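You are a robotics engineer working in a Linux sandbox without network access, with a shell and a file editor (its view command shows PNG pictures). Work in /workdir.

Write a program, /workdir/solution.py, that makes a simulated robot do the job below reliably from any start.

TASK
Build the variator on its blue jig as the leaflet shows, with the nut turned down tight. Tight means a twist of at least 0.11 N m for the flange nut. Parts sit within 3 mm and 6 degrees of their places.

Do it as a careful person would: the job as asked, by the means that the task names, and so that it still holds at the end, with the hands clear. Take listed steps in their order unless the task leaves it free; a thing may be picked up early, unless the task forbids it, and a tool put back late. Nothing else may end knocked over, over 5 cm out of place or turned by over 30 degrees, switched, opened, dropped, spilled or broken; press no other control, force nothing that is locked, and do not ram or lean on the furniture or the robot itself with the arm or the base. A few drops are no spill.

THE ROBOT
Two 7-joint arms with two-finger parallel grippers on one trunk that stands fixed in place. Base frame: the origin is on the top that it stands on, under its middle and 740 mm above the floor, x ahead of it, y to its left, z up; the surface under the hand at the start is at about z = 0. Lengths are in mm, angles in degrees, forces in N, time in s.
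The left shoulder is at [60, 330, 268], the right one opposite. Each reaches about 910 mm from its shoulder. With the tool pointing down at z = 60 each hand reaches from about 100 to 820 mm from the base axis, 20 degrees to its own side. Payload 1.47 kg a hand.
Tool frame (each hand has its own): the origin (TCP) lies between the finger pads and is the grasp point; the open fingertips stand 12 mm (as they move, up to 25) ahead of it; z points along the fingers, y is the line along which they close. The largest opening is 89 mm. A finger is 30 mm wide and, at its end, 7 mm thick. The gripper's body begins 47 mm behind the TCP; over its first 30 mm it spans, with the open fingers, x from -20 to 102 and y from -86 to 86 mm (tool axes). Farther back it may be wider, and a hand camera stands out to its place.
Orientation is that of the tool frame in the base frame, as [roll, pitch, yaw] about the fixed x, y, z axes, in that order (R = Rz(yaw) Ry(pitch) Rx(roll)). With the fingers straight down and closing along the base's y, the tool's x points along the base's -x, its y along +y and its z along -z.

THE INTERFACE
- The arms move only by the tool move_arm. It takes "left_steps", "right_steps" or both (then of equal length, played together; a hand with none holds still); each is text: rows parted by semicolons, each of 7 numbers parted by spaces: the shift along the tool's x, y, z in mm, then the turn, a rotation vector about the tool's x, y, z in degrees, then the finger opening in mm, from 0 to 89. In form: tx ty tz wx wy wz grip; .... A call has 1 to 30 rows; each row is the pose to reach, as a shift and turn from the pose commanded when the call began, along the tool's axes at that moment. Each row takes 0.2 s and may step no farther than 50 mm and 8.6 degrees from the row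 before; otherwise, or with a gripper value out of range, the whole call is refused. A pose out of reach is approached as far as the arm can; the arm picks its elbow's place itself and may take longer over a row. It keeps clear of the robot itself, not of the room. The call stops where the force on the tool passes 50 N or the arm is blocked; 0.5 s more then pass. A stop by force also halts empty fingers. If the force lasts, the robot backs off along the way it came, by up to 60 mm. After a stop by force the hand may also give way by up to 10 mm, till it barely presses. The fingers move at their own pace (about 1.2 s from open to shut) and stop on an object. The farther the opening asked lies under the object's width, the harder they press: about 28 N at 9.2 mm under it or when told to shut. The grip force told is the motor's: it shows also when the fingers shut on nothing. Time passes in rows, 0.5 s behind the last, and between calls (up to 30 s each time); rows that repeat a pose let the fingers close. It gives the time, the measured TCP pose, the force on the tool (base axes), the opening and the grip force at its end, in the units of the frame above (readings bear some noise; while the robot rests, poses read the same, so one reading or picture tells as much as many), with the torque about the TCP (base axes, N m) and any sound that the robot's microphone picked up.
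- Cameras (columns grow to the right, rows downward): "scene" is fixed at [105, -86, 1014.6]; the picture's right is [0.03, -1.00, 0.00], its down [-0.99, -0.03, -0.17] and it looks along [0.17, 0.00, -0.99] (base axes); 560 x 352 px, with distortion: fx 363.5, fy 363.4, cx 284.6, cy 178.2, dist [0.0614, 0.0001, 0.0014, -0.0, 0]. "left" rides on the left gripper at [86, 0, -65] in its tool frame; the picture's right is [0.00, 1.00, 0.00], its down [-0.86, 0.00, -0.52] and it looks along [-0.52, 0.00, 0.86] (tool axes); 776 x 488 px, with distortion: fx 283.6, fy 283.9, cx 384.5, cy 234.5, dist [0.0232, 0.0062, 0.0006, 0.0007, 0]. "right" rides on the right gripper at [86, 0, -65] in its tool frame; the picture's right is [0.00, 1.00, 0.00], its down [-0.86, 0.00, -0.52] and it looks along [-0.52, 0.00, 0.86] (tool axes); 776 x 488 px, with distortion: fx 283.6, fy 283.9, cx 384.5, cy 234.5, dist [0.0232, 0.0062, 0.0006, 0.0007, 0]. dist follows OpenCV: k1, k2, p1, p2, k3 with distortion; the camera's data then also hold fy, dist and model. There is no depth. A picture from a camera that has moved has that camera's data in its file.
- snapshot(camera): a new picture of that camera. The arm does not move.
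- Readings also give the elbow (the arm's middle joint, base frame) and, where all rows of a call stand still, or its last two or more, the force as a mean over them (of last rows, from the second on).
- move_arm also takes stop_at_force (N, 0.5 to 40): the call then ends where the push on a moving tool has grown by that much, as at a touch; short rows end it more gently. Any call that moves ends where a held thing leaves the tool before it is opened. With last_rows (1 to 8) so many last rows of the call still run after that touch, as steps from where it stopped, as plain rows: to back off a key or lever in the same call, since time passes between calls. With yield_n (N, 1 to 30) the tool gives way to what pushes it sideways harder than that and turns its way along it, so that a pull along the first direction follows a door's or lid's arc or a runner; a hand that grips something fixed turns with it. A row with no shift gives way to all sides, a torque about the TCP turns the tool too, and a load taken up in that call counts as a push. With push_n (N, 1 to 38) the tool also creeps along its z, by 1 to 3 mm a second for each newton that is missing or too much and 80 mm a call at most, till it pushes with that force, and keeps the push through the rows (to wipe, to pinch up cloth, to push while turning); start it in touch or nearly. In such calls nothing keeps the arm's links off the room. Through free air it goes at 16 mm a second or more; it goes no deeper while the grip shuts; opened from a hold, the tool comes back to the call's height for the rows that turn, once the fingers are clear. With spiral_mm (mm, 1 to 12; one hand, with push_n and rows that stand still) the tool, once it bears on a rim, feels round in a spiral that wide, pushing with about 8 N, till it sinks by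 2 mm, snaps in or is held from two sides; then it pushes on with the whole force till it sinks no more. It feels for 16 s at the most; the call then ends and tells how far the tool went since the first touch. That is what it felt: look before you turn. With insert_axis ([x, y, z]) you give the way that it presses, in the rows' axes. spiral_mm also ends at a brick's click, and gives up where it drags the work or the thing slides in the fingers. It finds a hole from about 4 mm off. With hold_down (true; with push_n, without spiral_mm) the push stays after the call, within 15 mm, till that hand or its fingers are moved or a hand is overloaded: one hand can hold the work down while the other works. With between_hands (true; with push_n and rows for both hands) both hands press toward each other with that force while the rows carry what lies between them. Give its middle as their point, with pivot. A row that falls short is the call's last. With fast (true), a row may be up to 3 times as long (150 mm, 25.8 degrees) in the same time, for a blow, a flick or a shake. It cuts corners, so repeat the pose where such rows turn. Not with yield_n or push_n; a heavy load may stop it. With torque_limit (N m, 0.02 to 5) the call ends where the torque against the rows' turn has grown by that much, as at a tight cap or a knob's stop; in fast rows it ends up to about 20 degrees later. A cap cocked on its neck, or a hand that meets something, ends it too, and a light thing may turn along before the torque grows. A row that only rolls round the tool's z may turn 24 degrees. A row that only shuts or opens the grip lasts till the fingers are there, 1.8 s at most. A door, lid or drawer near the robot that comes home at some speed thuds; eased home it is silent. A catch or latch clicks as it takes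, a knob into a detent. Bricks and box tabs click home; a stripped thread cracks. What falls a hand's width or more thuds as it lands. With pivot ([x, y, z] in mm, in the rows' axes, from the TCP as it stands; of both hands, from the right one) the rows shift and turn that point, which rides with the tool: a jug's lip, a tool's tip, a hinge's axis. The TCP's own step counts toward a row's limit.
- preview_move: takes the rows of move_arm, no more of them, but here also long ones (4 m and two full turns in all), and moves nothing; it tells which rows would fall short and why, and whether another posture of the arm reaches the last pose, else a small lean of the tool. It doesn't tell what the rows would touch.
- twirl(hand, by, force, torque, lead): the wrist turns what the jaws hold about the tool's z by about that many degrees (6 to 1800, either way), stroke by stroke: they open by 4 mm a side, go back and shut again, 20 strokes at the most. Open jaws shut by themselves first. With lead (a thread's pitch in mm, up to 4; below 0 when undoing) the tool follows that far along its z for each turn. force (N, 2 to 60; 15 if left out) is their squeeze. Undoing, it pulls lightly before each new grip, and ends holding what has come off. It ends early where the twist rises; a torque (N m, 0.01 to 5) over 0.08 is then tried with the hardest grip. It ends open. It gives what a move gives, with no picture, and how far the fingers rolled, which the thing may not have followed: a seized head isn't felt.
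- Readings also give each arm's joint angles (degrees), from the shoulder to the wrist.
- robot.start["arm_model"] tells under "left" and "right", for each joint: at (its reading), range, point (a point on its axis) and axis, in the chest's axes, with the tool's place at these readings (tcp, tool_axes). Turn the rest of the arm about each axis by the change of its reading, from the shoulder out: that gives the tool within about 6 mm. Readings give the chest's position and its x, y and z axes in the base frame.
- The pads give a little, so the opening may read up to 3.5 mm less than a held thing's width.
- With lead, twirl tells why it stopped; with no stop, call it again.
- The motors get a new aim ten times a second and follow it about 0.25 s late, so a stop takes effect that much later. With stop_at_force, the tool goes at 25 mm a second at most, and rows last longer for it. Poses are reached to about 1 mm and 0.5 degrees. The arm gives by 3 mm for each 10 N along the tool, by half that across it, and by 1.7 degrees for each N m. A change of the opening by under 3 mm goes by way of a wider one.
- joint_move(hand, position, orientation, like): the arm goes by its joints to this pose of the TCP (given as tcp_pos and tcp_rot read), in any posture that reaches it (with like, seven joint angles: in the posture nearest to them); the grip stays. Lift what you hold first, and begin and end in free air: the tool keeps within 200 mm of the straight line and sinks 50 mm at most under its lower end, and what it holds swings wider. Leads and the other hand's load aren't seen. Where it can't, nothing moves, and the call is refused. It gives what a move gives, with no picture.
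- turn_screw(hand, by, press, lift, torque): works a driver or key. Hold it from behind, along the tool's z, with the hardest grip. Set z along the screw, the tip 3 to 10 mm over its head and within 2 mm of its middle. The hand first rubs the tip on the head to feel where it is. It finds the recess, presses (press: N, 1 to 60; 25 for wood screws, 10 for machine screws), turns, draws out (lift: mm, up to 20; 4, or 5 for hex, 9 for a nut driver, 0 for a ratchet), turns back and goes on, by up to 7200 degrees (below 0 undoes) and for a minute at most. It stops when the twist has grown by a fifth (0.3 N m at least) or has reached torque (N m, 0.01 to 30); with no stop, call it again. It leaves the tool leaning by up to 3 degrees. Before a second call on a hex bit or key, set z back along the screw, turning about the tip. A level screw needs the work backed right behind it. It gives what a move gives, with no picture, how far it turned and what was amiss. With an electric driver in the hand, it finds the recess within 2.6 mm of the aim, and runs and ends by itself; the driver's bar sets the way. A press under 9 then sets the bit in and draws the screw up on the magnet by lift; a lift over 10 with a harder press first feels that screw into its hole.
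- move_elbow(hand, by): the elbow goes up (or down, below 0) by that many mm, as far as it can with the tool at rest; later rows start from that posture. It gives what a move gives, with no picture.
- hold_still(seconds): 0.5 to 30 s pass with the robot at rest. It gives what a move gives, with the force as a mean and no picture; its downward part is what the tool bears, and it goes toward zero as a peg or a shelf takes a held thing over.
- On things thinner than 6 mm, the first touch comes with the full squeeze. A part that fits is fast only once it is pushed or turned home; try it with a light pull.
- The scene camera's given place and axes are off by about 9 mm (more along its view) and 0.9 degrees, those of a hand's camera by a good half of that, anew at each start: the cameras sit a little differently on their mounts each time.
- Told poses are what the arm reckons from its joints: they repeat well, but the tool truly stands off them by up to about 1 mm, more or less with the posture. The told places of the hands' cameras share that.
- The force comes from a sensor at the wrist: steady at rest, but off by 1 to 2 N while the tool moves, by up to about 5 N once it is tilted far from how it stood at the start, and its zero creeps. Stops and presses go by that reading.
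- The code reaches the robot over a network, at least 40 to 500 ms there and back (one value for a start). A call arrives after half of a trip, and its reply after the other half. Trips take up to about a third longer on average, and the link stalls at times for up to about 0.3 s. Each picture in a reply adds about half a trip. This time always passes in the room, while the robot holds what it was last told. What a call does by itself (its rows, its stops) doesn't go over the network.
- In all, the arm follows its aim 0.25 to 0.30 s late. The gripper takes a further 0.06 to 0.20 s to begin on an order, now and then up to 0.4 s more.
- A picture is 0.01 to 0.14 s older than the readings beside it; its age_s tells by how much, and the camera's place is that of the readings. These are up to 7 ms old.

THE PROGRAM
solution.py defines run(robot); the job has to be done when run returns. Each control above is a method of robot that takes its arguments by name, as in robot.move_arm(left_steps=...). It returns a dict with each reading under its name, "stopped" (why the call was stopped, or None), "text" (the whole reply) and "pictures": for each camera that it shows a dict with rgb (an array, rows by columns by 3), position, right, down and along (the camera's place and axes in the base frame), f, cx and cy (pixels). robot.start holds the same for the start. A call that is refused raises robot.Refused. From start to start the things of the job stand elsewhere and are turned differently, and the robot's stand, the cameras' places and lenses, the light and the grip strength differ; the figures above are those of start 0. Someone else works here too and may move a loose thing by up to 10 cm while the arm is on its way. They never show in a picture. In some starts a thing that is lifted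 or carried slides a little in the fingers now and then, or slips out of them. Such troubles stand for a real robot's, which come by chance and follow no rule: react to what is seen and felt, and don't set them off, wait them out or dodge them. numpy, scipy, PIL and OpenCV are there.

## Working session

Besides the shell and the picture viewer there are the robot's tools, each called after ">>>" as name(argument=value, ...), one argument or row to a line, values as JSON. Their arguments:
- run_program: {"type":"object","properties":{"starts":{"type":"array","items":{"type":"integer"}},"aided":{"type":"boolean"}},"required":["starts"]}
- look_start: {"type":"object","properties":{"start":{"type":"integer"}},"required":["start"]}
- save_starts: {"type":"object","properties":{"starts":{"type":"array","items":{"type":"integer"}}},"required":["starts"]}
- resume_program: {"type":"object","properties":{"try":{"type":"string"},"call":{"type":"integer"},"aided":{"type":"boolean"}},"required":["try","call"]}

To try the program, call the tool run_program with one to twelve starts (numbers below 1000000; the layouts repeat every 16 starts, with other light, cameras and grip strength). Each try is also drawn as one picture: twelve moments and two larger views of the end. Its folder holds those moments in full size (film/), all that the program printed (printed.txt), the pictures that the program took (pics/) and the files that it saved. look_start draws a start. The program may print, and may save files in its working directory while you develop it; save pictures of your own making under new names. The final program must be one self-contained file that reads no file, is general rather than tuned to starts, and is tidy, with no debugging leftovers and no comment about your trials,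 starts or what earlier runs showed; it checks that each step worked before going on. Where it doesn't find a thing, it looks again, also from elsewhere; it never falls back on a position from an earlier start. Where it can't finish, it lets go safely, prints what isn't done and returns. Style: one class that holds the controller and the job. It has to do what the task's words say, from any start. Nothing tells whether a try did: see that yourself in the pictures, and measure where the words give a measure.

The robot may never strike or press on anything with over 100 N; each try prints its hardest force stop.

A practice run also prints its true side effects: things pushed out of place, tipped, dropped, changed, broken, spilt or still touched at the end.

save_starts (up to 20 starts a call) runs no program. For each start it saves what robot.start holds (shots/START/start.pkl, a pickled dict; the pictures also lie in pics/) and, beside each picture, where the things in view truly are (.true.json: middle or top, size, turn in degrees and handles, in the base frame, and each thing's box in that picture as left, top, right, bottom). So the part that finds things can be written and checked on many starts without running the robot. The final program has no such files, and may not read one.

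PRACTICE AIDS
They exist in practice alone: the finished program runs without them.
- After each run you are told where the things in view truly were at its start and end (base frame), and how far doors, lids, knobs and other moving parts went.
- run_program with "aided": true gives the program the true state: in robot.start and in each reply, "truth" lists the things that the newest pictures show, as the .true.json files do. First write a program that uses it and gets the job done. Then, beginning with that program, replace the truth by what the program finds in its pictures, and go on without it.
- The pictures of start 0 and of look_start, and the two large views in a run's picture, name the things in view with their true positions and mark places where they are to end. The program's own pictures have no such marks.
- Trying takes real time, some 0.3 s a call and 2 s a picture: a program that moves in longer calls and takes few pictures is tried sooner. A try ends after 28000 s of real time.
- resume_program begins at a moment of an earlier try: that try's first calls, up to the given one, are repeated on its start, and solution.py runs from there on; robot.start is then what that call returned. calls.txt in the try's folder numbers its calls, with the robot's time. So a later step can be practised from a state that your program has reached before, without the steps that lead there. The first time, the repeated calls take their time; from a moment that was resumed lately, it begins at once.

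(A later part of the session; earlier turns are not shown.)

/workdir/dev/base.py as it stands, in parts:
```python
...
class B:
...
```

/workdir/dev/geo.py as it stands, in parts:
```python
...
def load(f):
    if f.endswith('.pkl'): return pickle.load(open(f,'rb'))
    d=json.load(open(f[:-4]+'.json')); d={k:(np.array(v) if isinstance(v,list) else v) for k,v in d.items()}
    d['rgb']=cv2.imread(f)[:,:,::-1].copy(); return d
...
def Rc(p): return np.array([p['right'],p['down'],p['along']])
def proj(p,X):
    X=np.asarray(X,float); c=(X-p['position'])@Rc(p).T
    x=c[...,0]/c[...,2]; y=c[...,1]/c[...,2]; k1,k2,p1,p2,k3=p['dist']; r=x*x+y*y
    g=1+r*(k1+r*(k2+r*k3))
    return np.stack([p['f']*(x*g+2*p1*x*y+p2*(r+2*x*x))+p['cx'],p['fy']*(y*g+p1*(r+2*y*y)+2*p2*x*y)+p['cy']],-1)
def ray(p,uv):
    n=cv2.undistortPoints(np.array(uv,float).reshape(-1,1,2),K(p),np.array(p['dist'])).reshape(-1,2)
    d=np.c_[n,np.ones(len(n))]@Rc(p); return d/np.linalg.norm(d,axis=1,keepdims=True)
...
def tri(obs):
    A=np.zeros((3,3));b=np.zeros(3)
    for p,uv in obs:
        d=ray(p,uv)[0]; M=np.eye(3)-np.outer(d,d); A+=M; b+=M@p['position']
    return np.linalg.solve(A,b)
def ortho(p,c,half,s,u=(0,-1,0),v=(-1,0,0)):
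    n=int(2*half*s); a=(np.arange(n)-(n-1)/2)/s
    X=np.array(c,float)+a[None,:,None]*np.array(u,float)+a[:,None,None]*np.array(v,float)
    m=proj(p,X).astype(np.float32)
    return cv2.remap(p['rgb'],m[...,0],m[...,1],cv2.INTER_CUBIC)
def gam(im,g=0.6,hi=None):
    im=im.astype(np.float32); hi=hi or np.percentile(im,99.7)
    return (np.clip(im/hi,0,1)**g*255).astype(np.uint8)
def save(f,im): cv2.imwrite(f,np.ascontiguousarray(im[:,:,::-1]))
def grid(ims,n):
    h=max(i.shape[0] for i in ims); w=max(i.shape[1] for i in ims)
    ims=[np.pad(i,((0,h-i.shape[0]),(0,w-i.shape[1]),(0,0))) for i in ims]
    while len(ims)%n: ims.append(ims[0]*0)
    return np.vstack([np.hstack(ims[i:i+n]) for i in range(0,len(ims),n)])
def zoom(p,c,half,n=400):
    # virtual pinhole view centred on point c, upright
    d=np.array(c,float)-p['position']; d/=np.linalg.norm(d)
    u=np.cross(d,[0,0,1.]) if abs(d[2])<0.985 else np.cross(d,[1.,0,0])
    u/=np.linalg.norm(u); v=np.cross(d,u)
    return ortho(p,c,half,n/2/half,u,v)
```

View /workdir/dev/a.png

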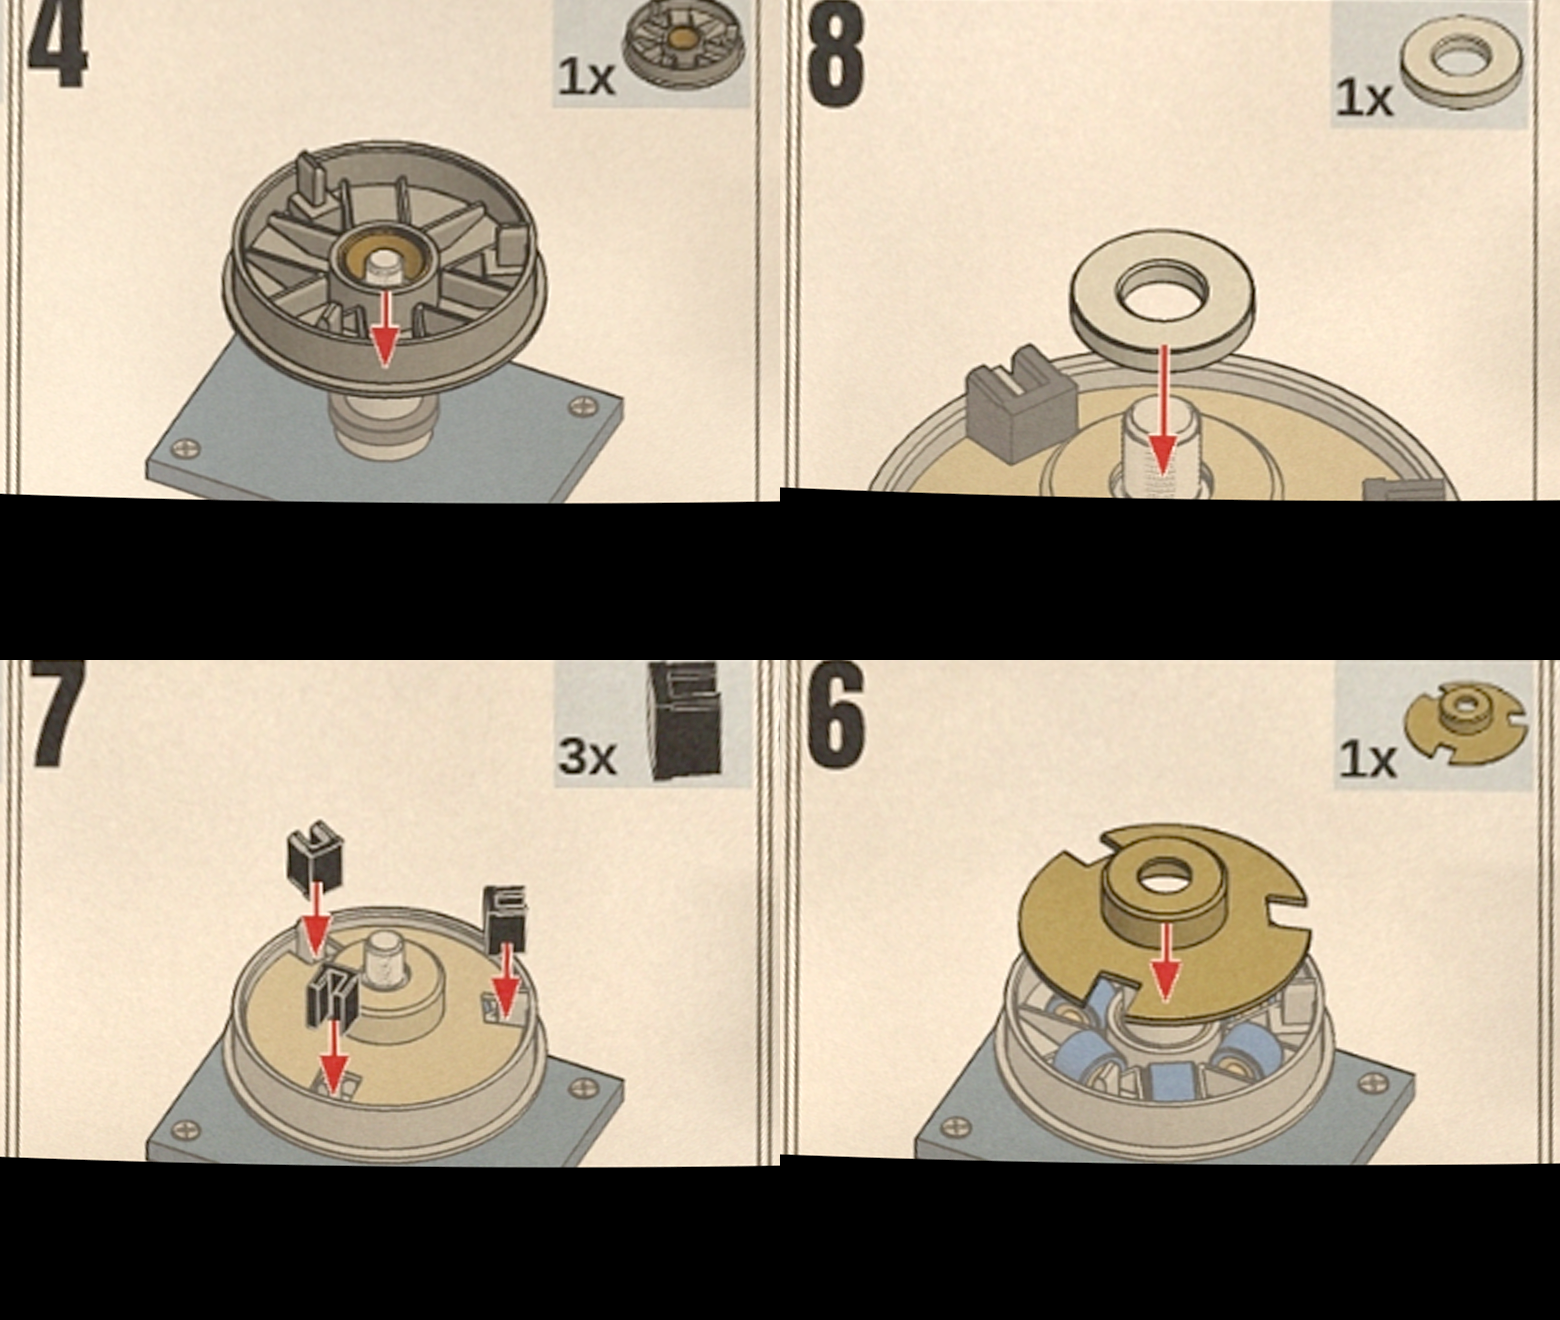

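View /workdir/dev/b.png

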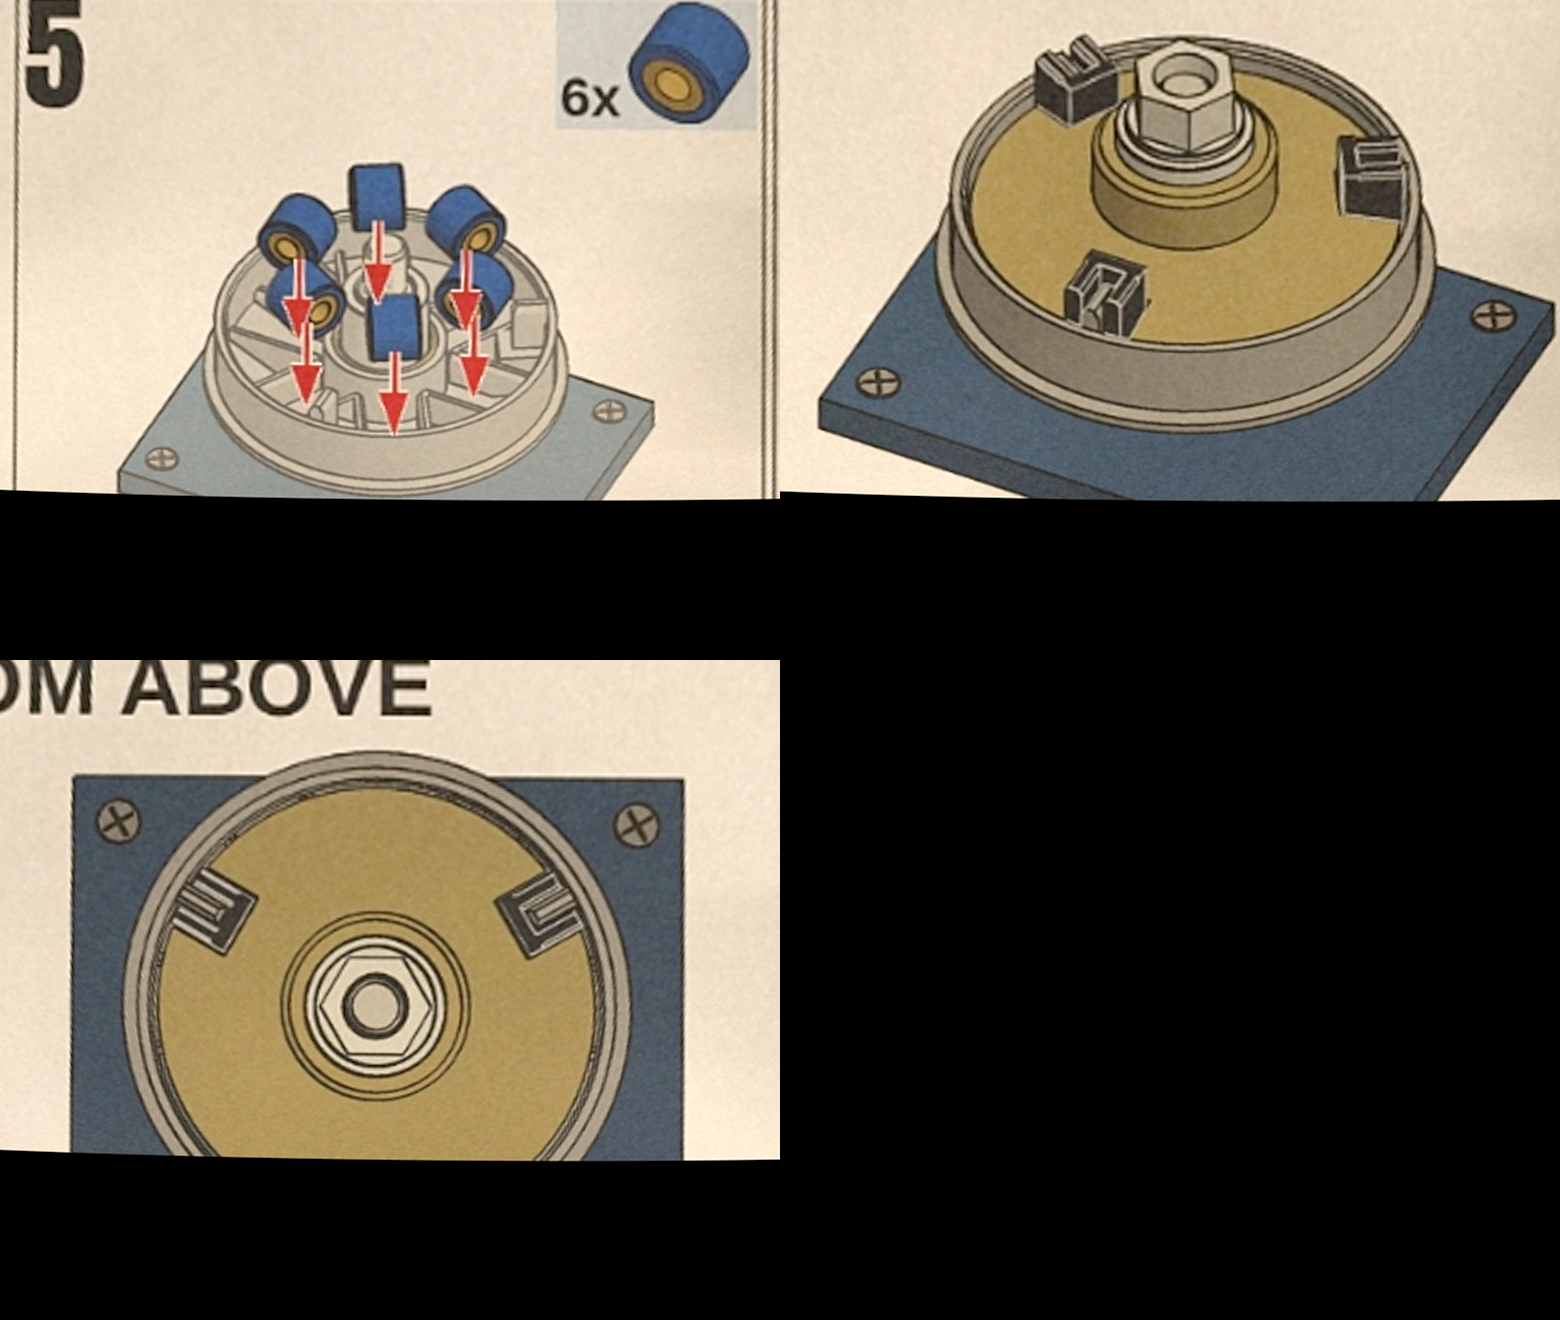

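View /workdir/runs/003_start0/film.png

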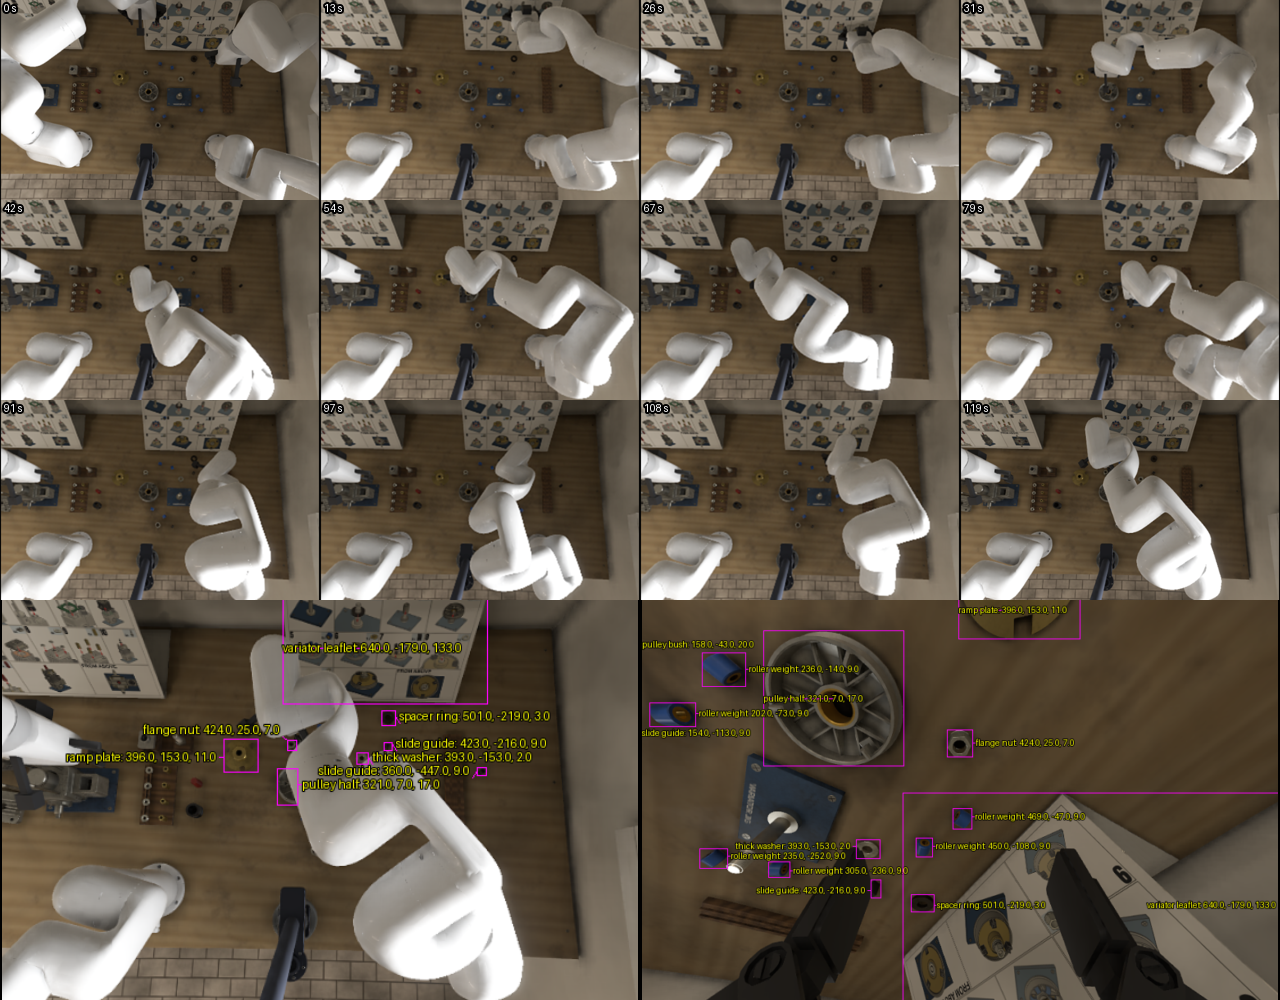

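```bash
cd /workdir; grep blocked runs/003_start0/printed.txt | cut -c130-600; cd dev; python3 -c "
from geo import *
L=lambda n:load(f'../runs/003_start0/{n}.pkl')
ims=[gam(ortho(L(f'pul_{y}_10_0'),[321,7,20],56,6.5)) for y in (0,-120)]
ims+=[gam(zoom(L(f'pul_{y}_70_0'),[321,7,20],56,728)) for y in (0,-60)]
save('a.png',grid(ims,2))
ims=[gam(zoom(L(f'guide_{y}_0_0'),[423,-216,9],16,380),.5) for y in (-31,-121,-211)]
ims+=[gam(zoom(L(f'guide_{y}_70_0'),[423,-216,9],16,380),.5) for y in (-211,-166,-121,-76,-31)]
ims+=[gam(zoom(L(n),[424,25,7],16,380),.6) for n in ('nut_-31_0_0','nut_-31_70_0','nut_-60_70_0')]
save('b.png',grid(ims,4))
"
```

```text
row 5 (right hand): the arm was blocked (forearm on something outside); the commanded pose is now the measured one []
right hand): the arm was blocked (forearm on something outside); the commanded pose is now the measured one []
```

View /workdir/dev/a.png

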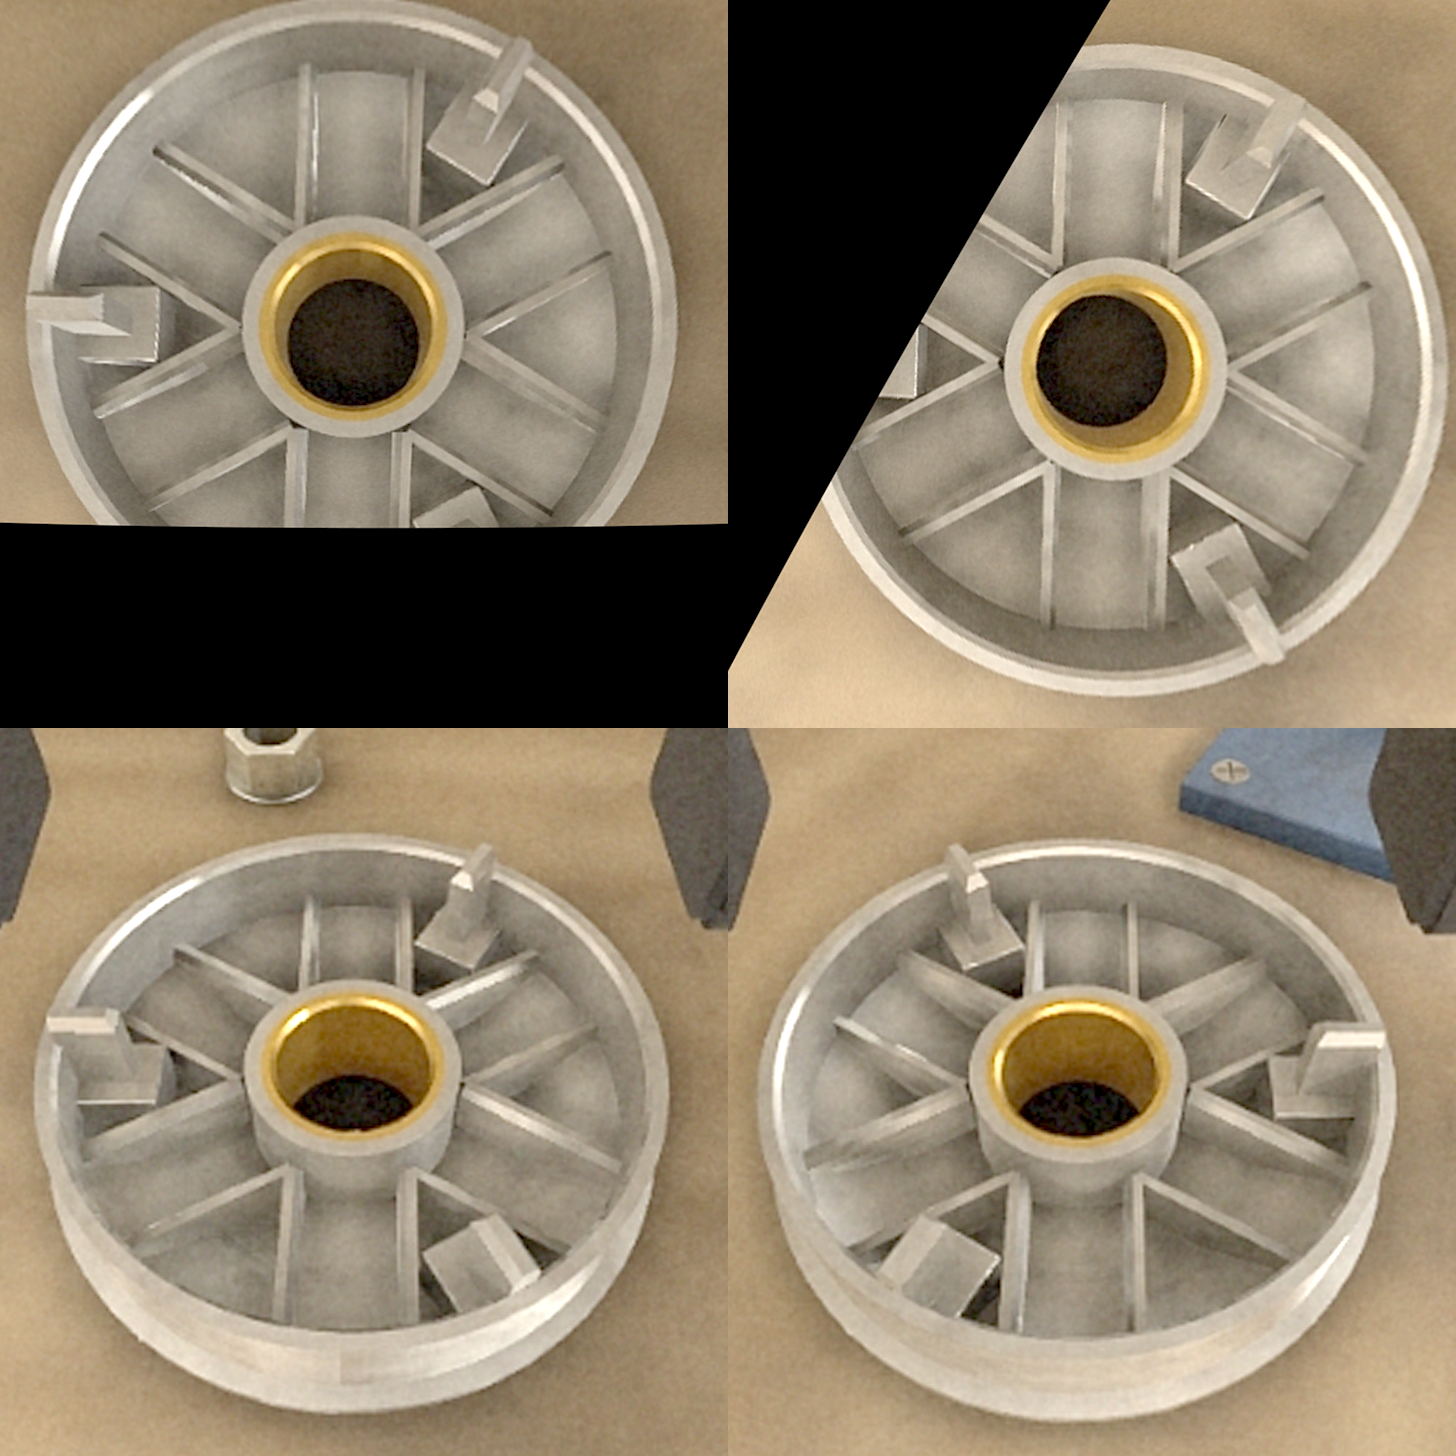

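View /workdir/dev/b.png

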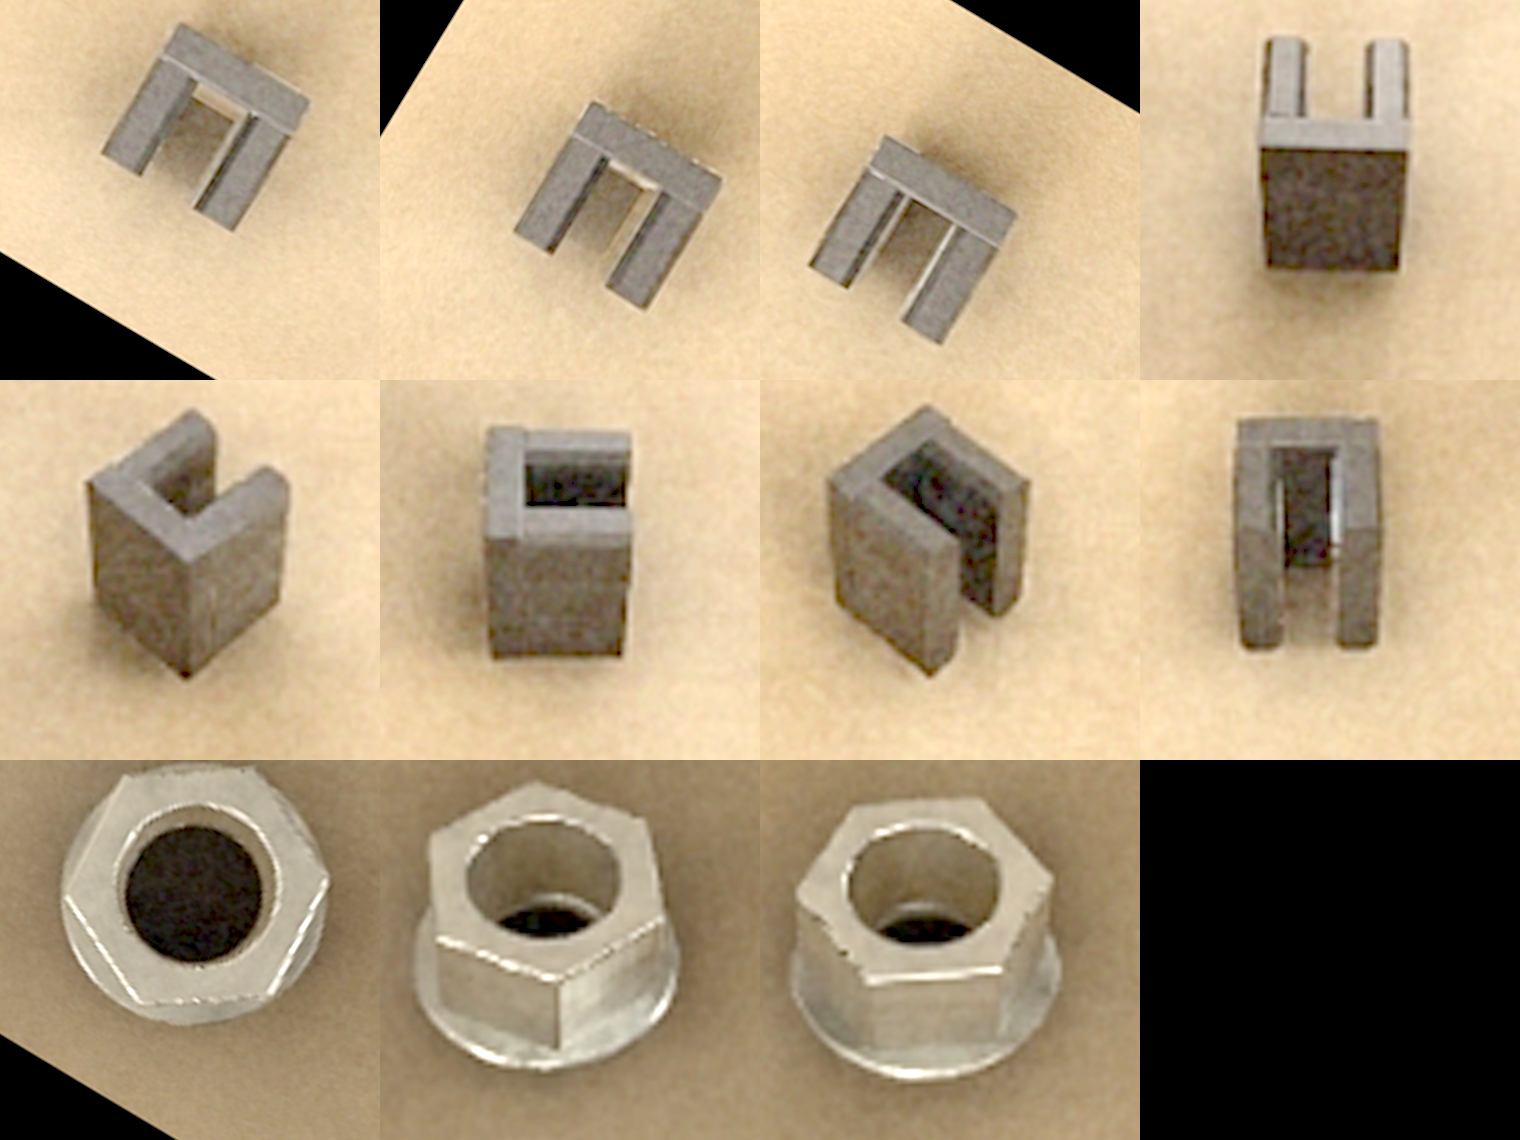

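```bash
cd /workdir/dev; python3 -c "
from geo import *
L=lambda n:load(f'../runs/003_start0/{n}.pkl')
ims=[gam(ortho(L(f'ramp_{y}_10_0'),[396,153,5],50,5)) for y in (-90,)]
ims+=[gam(zoom(L(f'ramp_{y}_70_0'),[396,153,10],50,500)) for y in (0,-45)]
ims+=[gam(zoom(L(n),[305,-145,40],70,500)) for n in ('jig_0_10_0','jig_0_130_0','jig_-90_130_0')]
save('a.png',grid(ims,3))
"
```

```text
(no output)
```

View /workdir/dev/a.png

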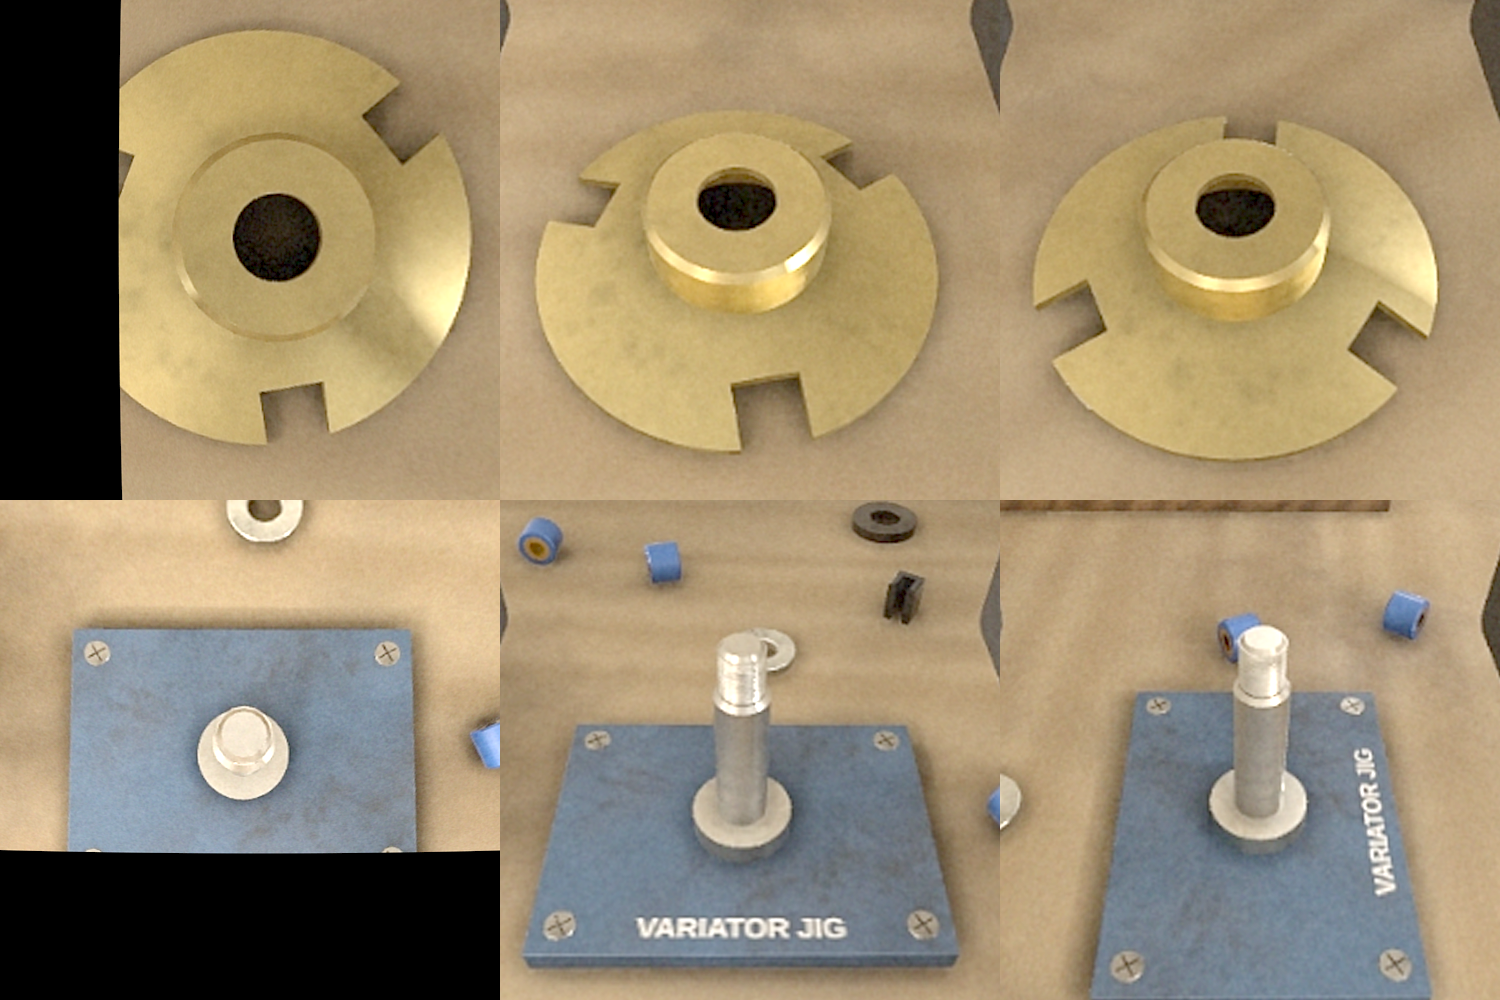

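```bash
cd /workdir/dev; cat > ba.py <<'EOF'
from geo import *
import glob,sys,itertools
from scipy.optimize import least_squares
from scipy.sparse import lil_matrix
from scipy.spatial.transform import Rotation as Rot
def fix(p,x):
    q=dict(p); R=Rc(p); u,_,vt=np.linalg.svd(R); R=u@vt
    q['position']=p['position']+x[:3]@R
    R2=Rot.from_rotvec(x[3:6],degrees=True).as_matrix().T@R
    q['right'],q['down'],q['along']=R2
    if len(x)>6:
        q['f']=p['f']+x[6]; q['fy']=p['fy']+x[6]; q['cx']=p['cx']+x[7]; q['cy']=p['cy']+x[8]; d=np.array(p['dist']).copy(); d[0]+=x[9]*0.01; q['dist']=d
    return q
def run(files,free_int=True,ps=0.3):
    P=[load(f) for f in files]
    sift=cv2.SIFT_create(1500,contrastThreshold=0.015)
    F=[]
    for p in P:
        g=cv2.cvtColor(gam(p['rgb'],0.7),cv2.COLOR_RGB2GRAY)
        m=np.full(g.shape,255,np.uint8); m[295:,:295]=0; m[295:,480:]=0
        k,d=sift.detectAndCompute(g,m); F.append((np.array([x.pt for x in k])-0.25,d))
    obs=[];X=[]
    for i,j in itertools.combinations(range(len(P)),2):
        ms=cv2.BFMatcher().knnMatch(F[i][1],F[j][1],k=2); good=[]
        for a,b in ms:
            if a.distance<0.7*b.distance:
                u,v=F[i][0][a.queryIdx],F[j][0][a.trainIdx]
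                if ray(P[i],u)[0]@ray(P[j],v)[0]>np.cos(np.radians(5)): continue
                x=tri([(P[i],u),(P[j],v)])
                if x[2]<-15 or x[2]>260 or np.linalg.norm(x-P[i]['position'])>350 or np.linalg.norm(x-P[j]['position'])>350 or np.linalg.norm(x-P[i]['position'])<60: continue
                if np.linalg.norm(proj(P[i],x)-u)<12 and np.linalg.norm(proj(P[j],x)-v)<12: good.append((x,u,v))
        if len(good)>=6:
            idx=np.random.RandomState(0).permutation(len(good))[:25]
            for g in idx:
                x,u,v=good[g]; obs.append((i,j,u,v))
    I=np.array([o[0] for o in obs]);J=np.array([o[1] for o in obs]);U=np.array([o[2] for o in obs]);V=np.array([o[3] for o in obs])
    print(len(obs),'pairs')
    def res(z,full=False):
        A=np.zeros((len(I),3));B=A.copy();C=A.copy();D=A.copy()
        for k,p in enumerate(P):
            q=fix(p,z[:10]); q=fix(q,z[10+6*k:16+6*k])
            if (I==k).any(): A[I==k]=ray(q,U[I==k]); C[I==k]=q['position']
            if (J==k).any(): B[J==k]=ray(q,V[J==k]); D[J==k]=q['position']
        n=np.cross(A,B); nn=np.linalg.norm(n,axis=1,keepdims=True); n/=nn
        t=np.einsum('ij,ij->i',np.cross(D-C,B),n)/nn[:,0]; s=np.einsum('ij,ij->i',np.cross(D-C,A),n)/nn[:,0]
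        e=np.einsum('ij,ij->i',D-C,n)/np.hypot(t,s)*283
        if full: return e,C+A*t[:,None]
        e=e/0.3; e=np.sign(e)*np.sqrt(np.log1p(e*e))
        return np.r_[e,z[:6]/[5,5,5,.5,.5,.5],z[6:10]/(5 if free_int else 1e-3),(z[10:].reshape(-1,6)/np.array([ps,ps,ps,ps/5,ps/5,ps/5])).ravel()]
    z=np.zeros(10+6*len(P))
    r=least_squares(lambda y:res(np.r_[y,z[6:]]),z[:6]); z[:6]=r.x; print(r.x.round(2),np.median(abs(res(z,True)[0])))
    r=least_squares(res,z,max_nfev=25); z=r.x
    e,X=res(z,True); print(z[:10].round(2),np.median(abs(e)),'sd',np.sqrt(np.diag(np.linalg.inv(r.jac.T@r.jac)))[:10].round(2),z[10:].reshape(-1,6).std(0).round(2))
    t=X[(abs(X[:,2])<4)&(abs(e)<.5)]; print('table z',np.median(t[:,2]),len(t))
    return z,P
if __name__=='__main__':
    files=sorted(glob.glob('../runs/003_start0/*.pkl')+glob.glob('../runs/002_start0/*.pkl'))
    z,P=run(files,True)
    z,P=run(files,False)
    pickle.dump({f.split('/')[-1][:-4]:fix(fix(p,z[:10]),z[10+6*k:16+6*k]) for k,(f,p) in enumerate(zip(files,P))},open('cal003.pk','wb'))
EOF
time python3 ba.py
```

```text
3686 pairs
[ 0.36 -3.67 -4.23 -0.32 -0.61 -0.15] 0.22629573848007162
[ 0.36 -3.07 -4.73 -0.17 -0.62 -0.14  0.38 -0.23 -0.08  0.01] 0.13730085876708154 sd [0.11 0.31 0.34 0.05 0.03 0.02 0.36 0.19 0.3  0.04] [0.14 0.13 0.13 0.02 0.02 0.02]
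table z 1.5507715504200803 43
3686 pairs
[ 0.36 -3.67 -4.23 -0.32 -0.61 -0.15] 0.22629573848007162
[ 0.4  -2.96 -4.6  -0.18 -0.6  -0.14  0.   -0.   -0.   -0.  ] 0.1381904645750759 sd [0.1  0.27 0.29 0.04 0.03 0.02 0.   0.   0.   0.  ] [0.14 0.13 0.12 0.02 0.02 0.02]
table z 1.4172831942698991 39
real	2m17.043s
user	2m36.955s
sys	0m1.916s
```

```bash
cd /workdir/dev; cat > meas.py <<'EOF'
from geo import *
from scipy.ndimage import map_coordinates
from scipy.optimize import least_squares
def prep(p,s=0.6):
    if 'g' not in p: p['g']=cv2.GaussianBlur(np.sqrt(p['rgb'].astype(np.float32)+4),(0,0),s)
    return p['g']
def find(p,P,T,w):
    g=prep(p); uv=proj(p,P); t=proj(p,P+T*0.1)-uv; t/=np.linalg.norm(t,axis=1,keepdims=True)+1e-9; n=np.c_[-t[:,1],t[:,0]]
    s=np.arange(-w-.5,w+.51,.25)
    pr=0
    for a in (-1,0,1):
        m=(uv[:,None]+a*t[:,None]+s[None,:,None]*n[:,None]).astype(np.float32)
        pr=pr+np.stack([map_coordinates(g[...,c],[m[...,1],m[...,0]],order=1,mode='nearest') for c in range(3)],-1)/3
    d=np.linalg.norm(pr[:,4:]-pr[:,:-4],axis=2); s=s[2:-2]
    k=np.argmax(d,1); ok=(k>0)&(k<len(s)-1)&(uv[:,0]>3)&(uv[:,0]<772)&(uv[:,1]>3)&(uv[:,1]<484); k=np.clip(k,1,len(s)-2); i=np.arange(len(k))
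    a,b,c=d[i,k-1],d[i,k],d[i,k+1]; off=s[k]+0.25*0.5*(a-c)/np.minimum(a-2*b+c,-1e-9)
    return uv+off[:,None]*n,n,np.where(ok,np.minimum(b,1.5),0)
def circ(c,r,z,n=60,a0=0,a1=360):
    a=np.radians(np.linspace(a0,a1,n,endpoint=False))
    return np.c_[c[0]+r*np.cos(a),c[1]+r*np.sin(a),z+0*a],np.c_[-np.sin(a),np.cos(a),0*a]
def seg(a,b,n=10):
    a=np.array(a,float);b=np.array(b,float);t=(np.arange(n)+.5)/n
    return a+t[:,None]*(b-a),np.tile((b-a)/np.linalg.norm(b-a),(n,1))
def cat(l): return np.vstack([x[0] for x in l]),np.vstack([x[1] for x in l])
def fit(views,model,x0,ws=(3,2,1.5,1.2),sig=3):
    x=np.array(x0,float); x0=x.copy()
    for w in ws:
        obs=[find(p,*model(x,p),w) for p in views]
        f=lambda y:np.concatenate([((proj(p,model(y,p)[0])-o[0])*o[1]).sum(1)*np.sqrt(o[2]) for p,o in zip(views,obs)]+[(y-x0)/sig*0.3])
        r=least_squares(f,x,loss='cauchy',f_scale=0.3); x=r.x
    return x,np.median(abs(r.fun[r.fun!=0]))
def draw(p,c,half,n,P,g=0.6):
    d=np.array(c,float)-p['position']; D=np.linalg.norm(d); d/=D
    u=np.cross(d,[0,0,1.]) if abs(d[2])<0.985 else np.cross(d,[1.,0,0])
    u/=np.linalg.norm(u); v=np.cross(d,u)
    im=gam(ortho(p,c,half,n/2/half,u,v),g).copy()
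    q=P-p['position']; q=q*(D/(q@d))[:,None]
    for a,b in zip(q@u,q@v): cv2.circle(im,(int(round((a*n/2/half+(n-1)/2)*16)),int(round((b*n/2/half+(n-1)/2)*16))),14,(255,0,0),-1,cv2.LINE_AA,4)
    return im
def unzoom(p,c,half,n,xy):
    d=np.array(c,float)-p['position']; D=np.linalg.norm(d); d/=D
    u=np.cross(d,[0,0,1.]) if abs(d[2])<0.985 else np.cross(d,[1.,0,0])
    u/=np.linalg.norm(u); v=np.cross(d,u)
    return proj(p,np.array(c)+u*(xy[0]-(n-1)/2)*2*half/n+v*(xy[1]-(n-1)/2)*2*half/n)
def az(p,c): return np.degrees(np.arctan2(p['position'][1]-c[1],p['position'][0]-c[0]))
EOF
cat > m1.py <<'EOF'
from meas import *
C=pickle.load(open('cal003.pk','rb'))
V=[C[k] for k in C if k.startswith('pul')]
Vo=[C[k] for k in C if k.startswith('pul') and '_70_' in k]
allP=[]
def ring(nm,V,c,r,z,side=None,ws=(3,2,1.5,1.2)):
    def m(x,p):
        if side is None: return circ(x,x[2],x[3])
        a=az(p,c)+(0 if side>0 else 180); return circ(x,x[2],x[3],40,a-abs(side),a+abs(side))
    x,e=fit(V,m,[c[0],c[1],r,z],ws); print(nm,x.round(2),round(e,2)); allP.append(circ(x,x[2],x[3],120)[0]); return x
c=(321,7)
ring('hub out',V,c,16,26)
ring('brass out',V,c,14,26)
ring('bore bottom',V,c,12.2,1.5,-50,(5,3,2,1.2))
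ring('rim out',V,c,47,28,-70,(4,3,2,1.2))
ring('rim in',V,c,45,28,70)
ring('flange',Vo,c,50,12,60,(5,3,2,1.2))
ring('floor',V,c,45,14,-50,(5,3,2,1.2))
save('a.png',grid([draw(p,[321,7,20],56,780,np.vstack(allP)) for p in Vo[:2]],2))
EOF
python3 m1.py
```

```text
hub out [321.87   7.8   16.96  23.29] 0.31
brass out [321.78   7.91  14.14  25.09] 0.27
bore bottom [321.82   7.86  12.35   1.62] 0.2
rim out [321.78   7.84  47.19  28.89] 0.24
rim in [320.48   7.05  45.02  28.27] 0.24
flange [321.88   7.75  49.97  11.53] 0.24
floor [321.79   7.83  44.23  13.64] 0.18
```

View /workdir/dev/a.png

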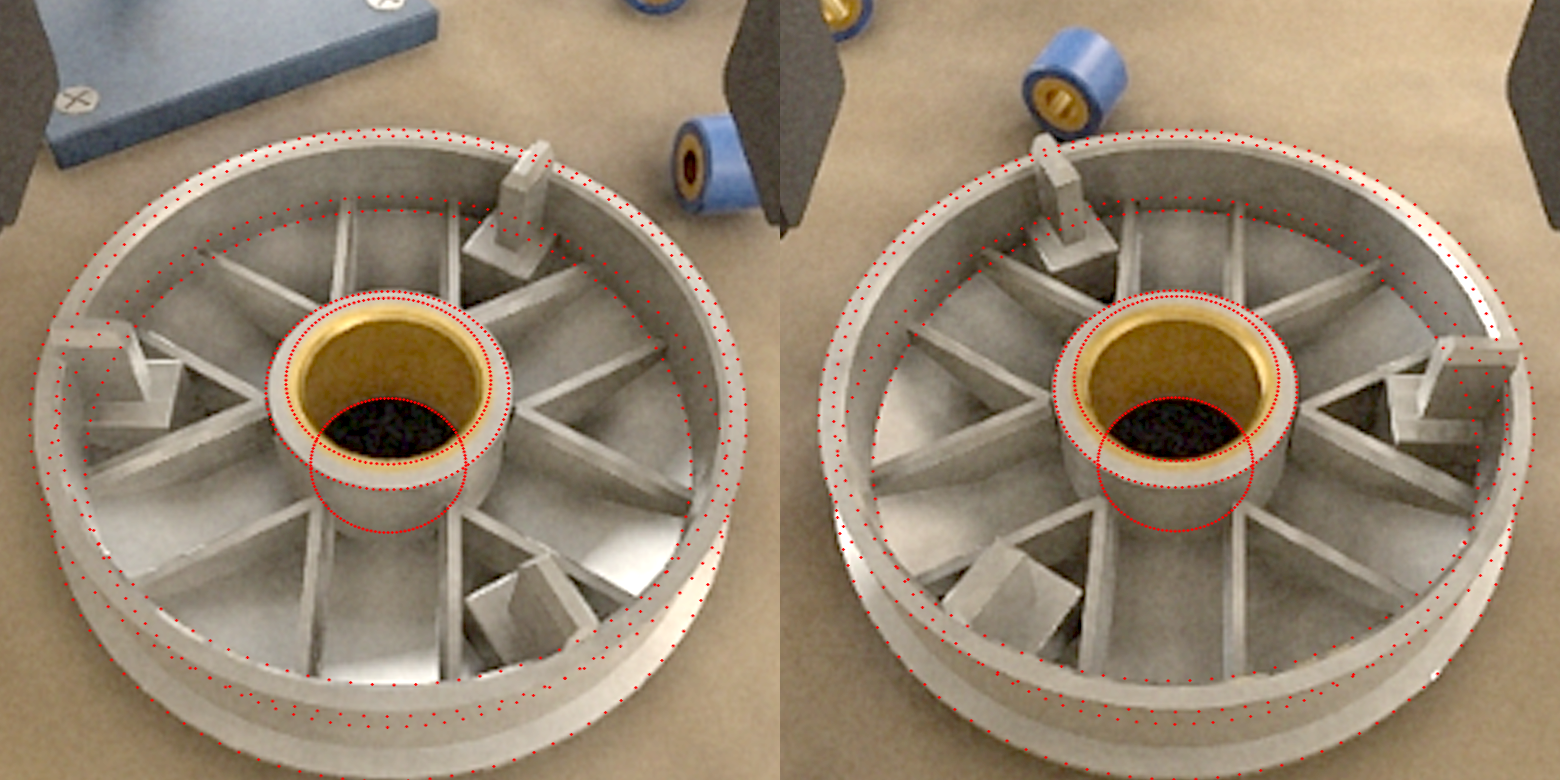

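```bash
cd /workdir/dev; cat > m2.py <<'EOF'
from meas import *
C=pickle.load(open('cal003.pk','rb'))
V=[C[k] for k in C if k.startswith('pul')]
def place(m,c,a):
    a=np.radians(a); R=np.array([[np.cos(a),-np.sin(a),0],[np.sin(a),np.cos(a),0],[0,0,1]])
    return m[0]@R.T+[c[0],c[1],0],m[1]@R.T
c=(321.8,7.83)
def loc(X,a): 
    a=np.radians(a); d=X-[c[0],c[1],0]; return np.array([d[0]*np.cos(a)+d[1]*np.sin(a),-d[0]*np.sin(a)+d[1]*np.cos(a),d[2]]).round(2)
A,B=C['pul_-180_70_0'],C['pul_-120_70_0']
U=lambda p,xy:unzoom(p,[321,7,20],56,780,(xy[0]%780,xy[1]))
def T(a,b):
    X=tri([(A,U(A,a)),(B,U(B,b))]); ang=np.degrees(np.arctan2(X[1]-c[1],X[0]-c[0])); k=round((ang-28+0)/60)*60+28
    print(a,b,loc(X,k),k, np.linalg.norm(proj(A,X)-U(A,a)).round(2))
# rib seen top right in A is the right one in B or the top left one
for a,b in [((467,249),(1036,246)),((522,278),(1050,272)),((467,249),(1050,272)),((522,278),(1117,247)),((467,249),(1389,376)),((522,278),(1396,441)),((181,361),(1050,272)),((167,428),(1117,247)),((181,361),(1117,247)),((167,428),(1050,272)),((467,249),(1396,441)),((181,361),(1081,591)),((520,410),(1299,413)),((457,507),(1299,413)),((520,410),(1238,510))]: T(a,b)
def walls(x,p):
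    return cat([place(seg([20,s*w,x[3]],[38,s*w,x[3]]),c,x[0]+60*k) for k in range(6) for s in(-1,1) for w in x[1:3]])
for z in (12,14,16): print('walls',fit(V,walls,[178,7.5,9,z],(1.5,1.2,1.2)))
EOF
python3 m2.py
```

```text
(467, 249) (1036, 246) [18.5  -2.35 66.48] 28 2.56
(522, 278) (1050, 272) [21.72  0.9  65.95] 28 2.29
(467, 249) (1050, 272) [17.75 -1.25 64.13] 28 5.52
(522, 278) (1117, 247) [16.9   3.47 63.3 ] 28 9.98
(467, 249) (1389, 376) [32.66  6.51 17.47] 148 0.01
(522, 278) (1396, 441) [32.95 -3.79 16.01] 148 0.24
(181, 361) (1050, 272) [26.89  4.55 27.31] -92 8.34
(167, 428) (1117, 247) [38.66 -7.55  5.26] -92 9.07
(181, 361) (1117, 247) [33.02 -7.85 15.96] -92 0.3
(167, 428) (1050, 272) [32.94  4.38 16.12] -92 0.44
(467, 249) (1396, 441) [36.57  5.45  9.18] 148 8.13
(181, 361) (1081, 591) [18.23 -9.43 38.49] 28 72.92
(520, 410) (1299, 413) [15.98  6.41 20.92] 88 16.63
(457, 507) (1299, 413) [ 9.98 -3.97  4.36] 148 27.46
(520, 410) (1238, 510) [18.42  1.21 15.22] 88 0.07
walls (array([177.83219505,   7.11029447,   8.85047207,  11.88751562]), np.float64(0.26057755397879395))
walls (array([177.86904909,   7.1250945 ,   8.58016825,  14.55025713]), np.float64(0.2967631979662539))
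walls (array([177.85611904,   7.47760669,   8.93259393,  15.95162017]), np.float64(0.3232647181130006))
```

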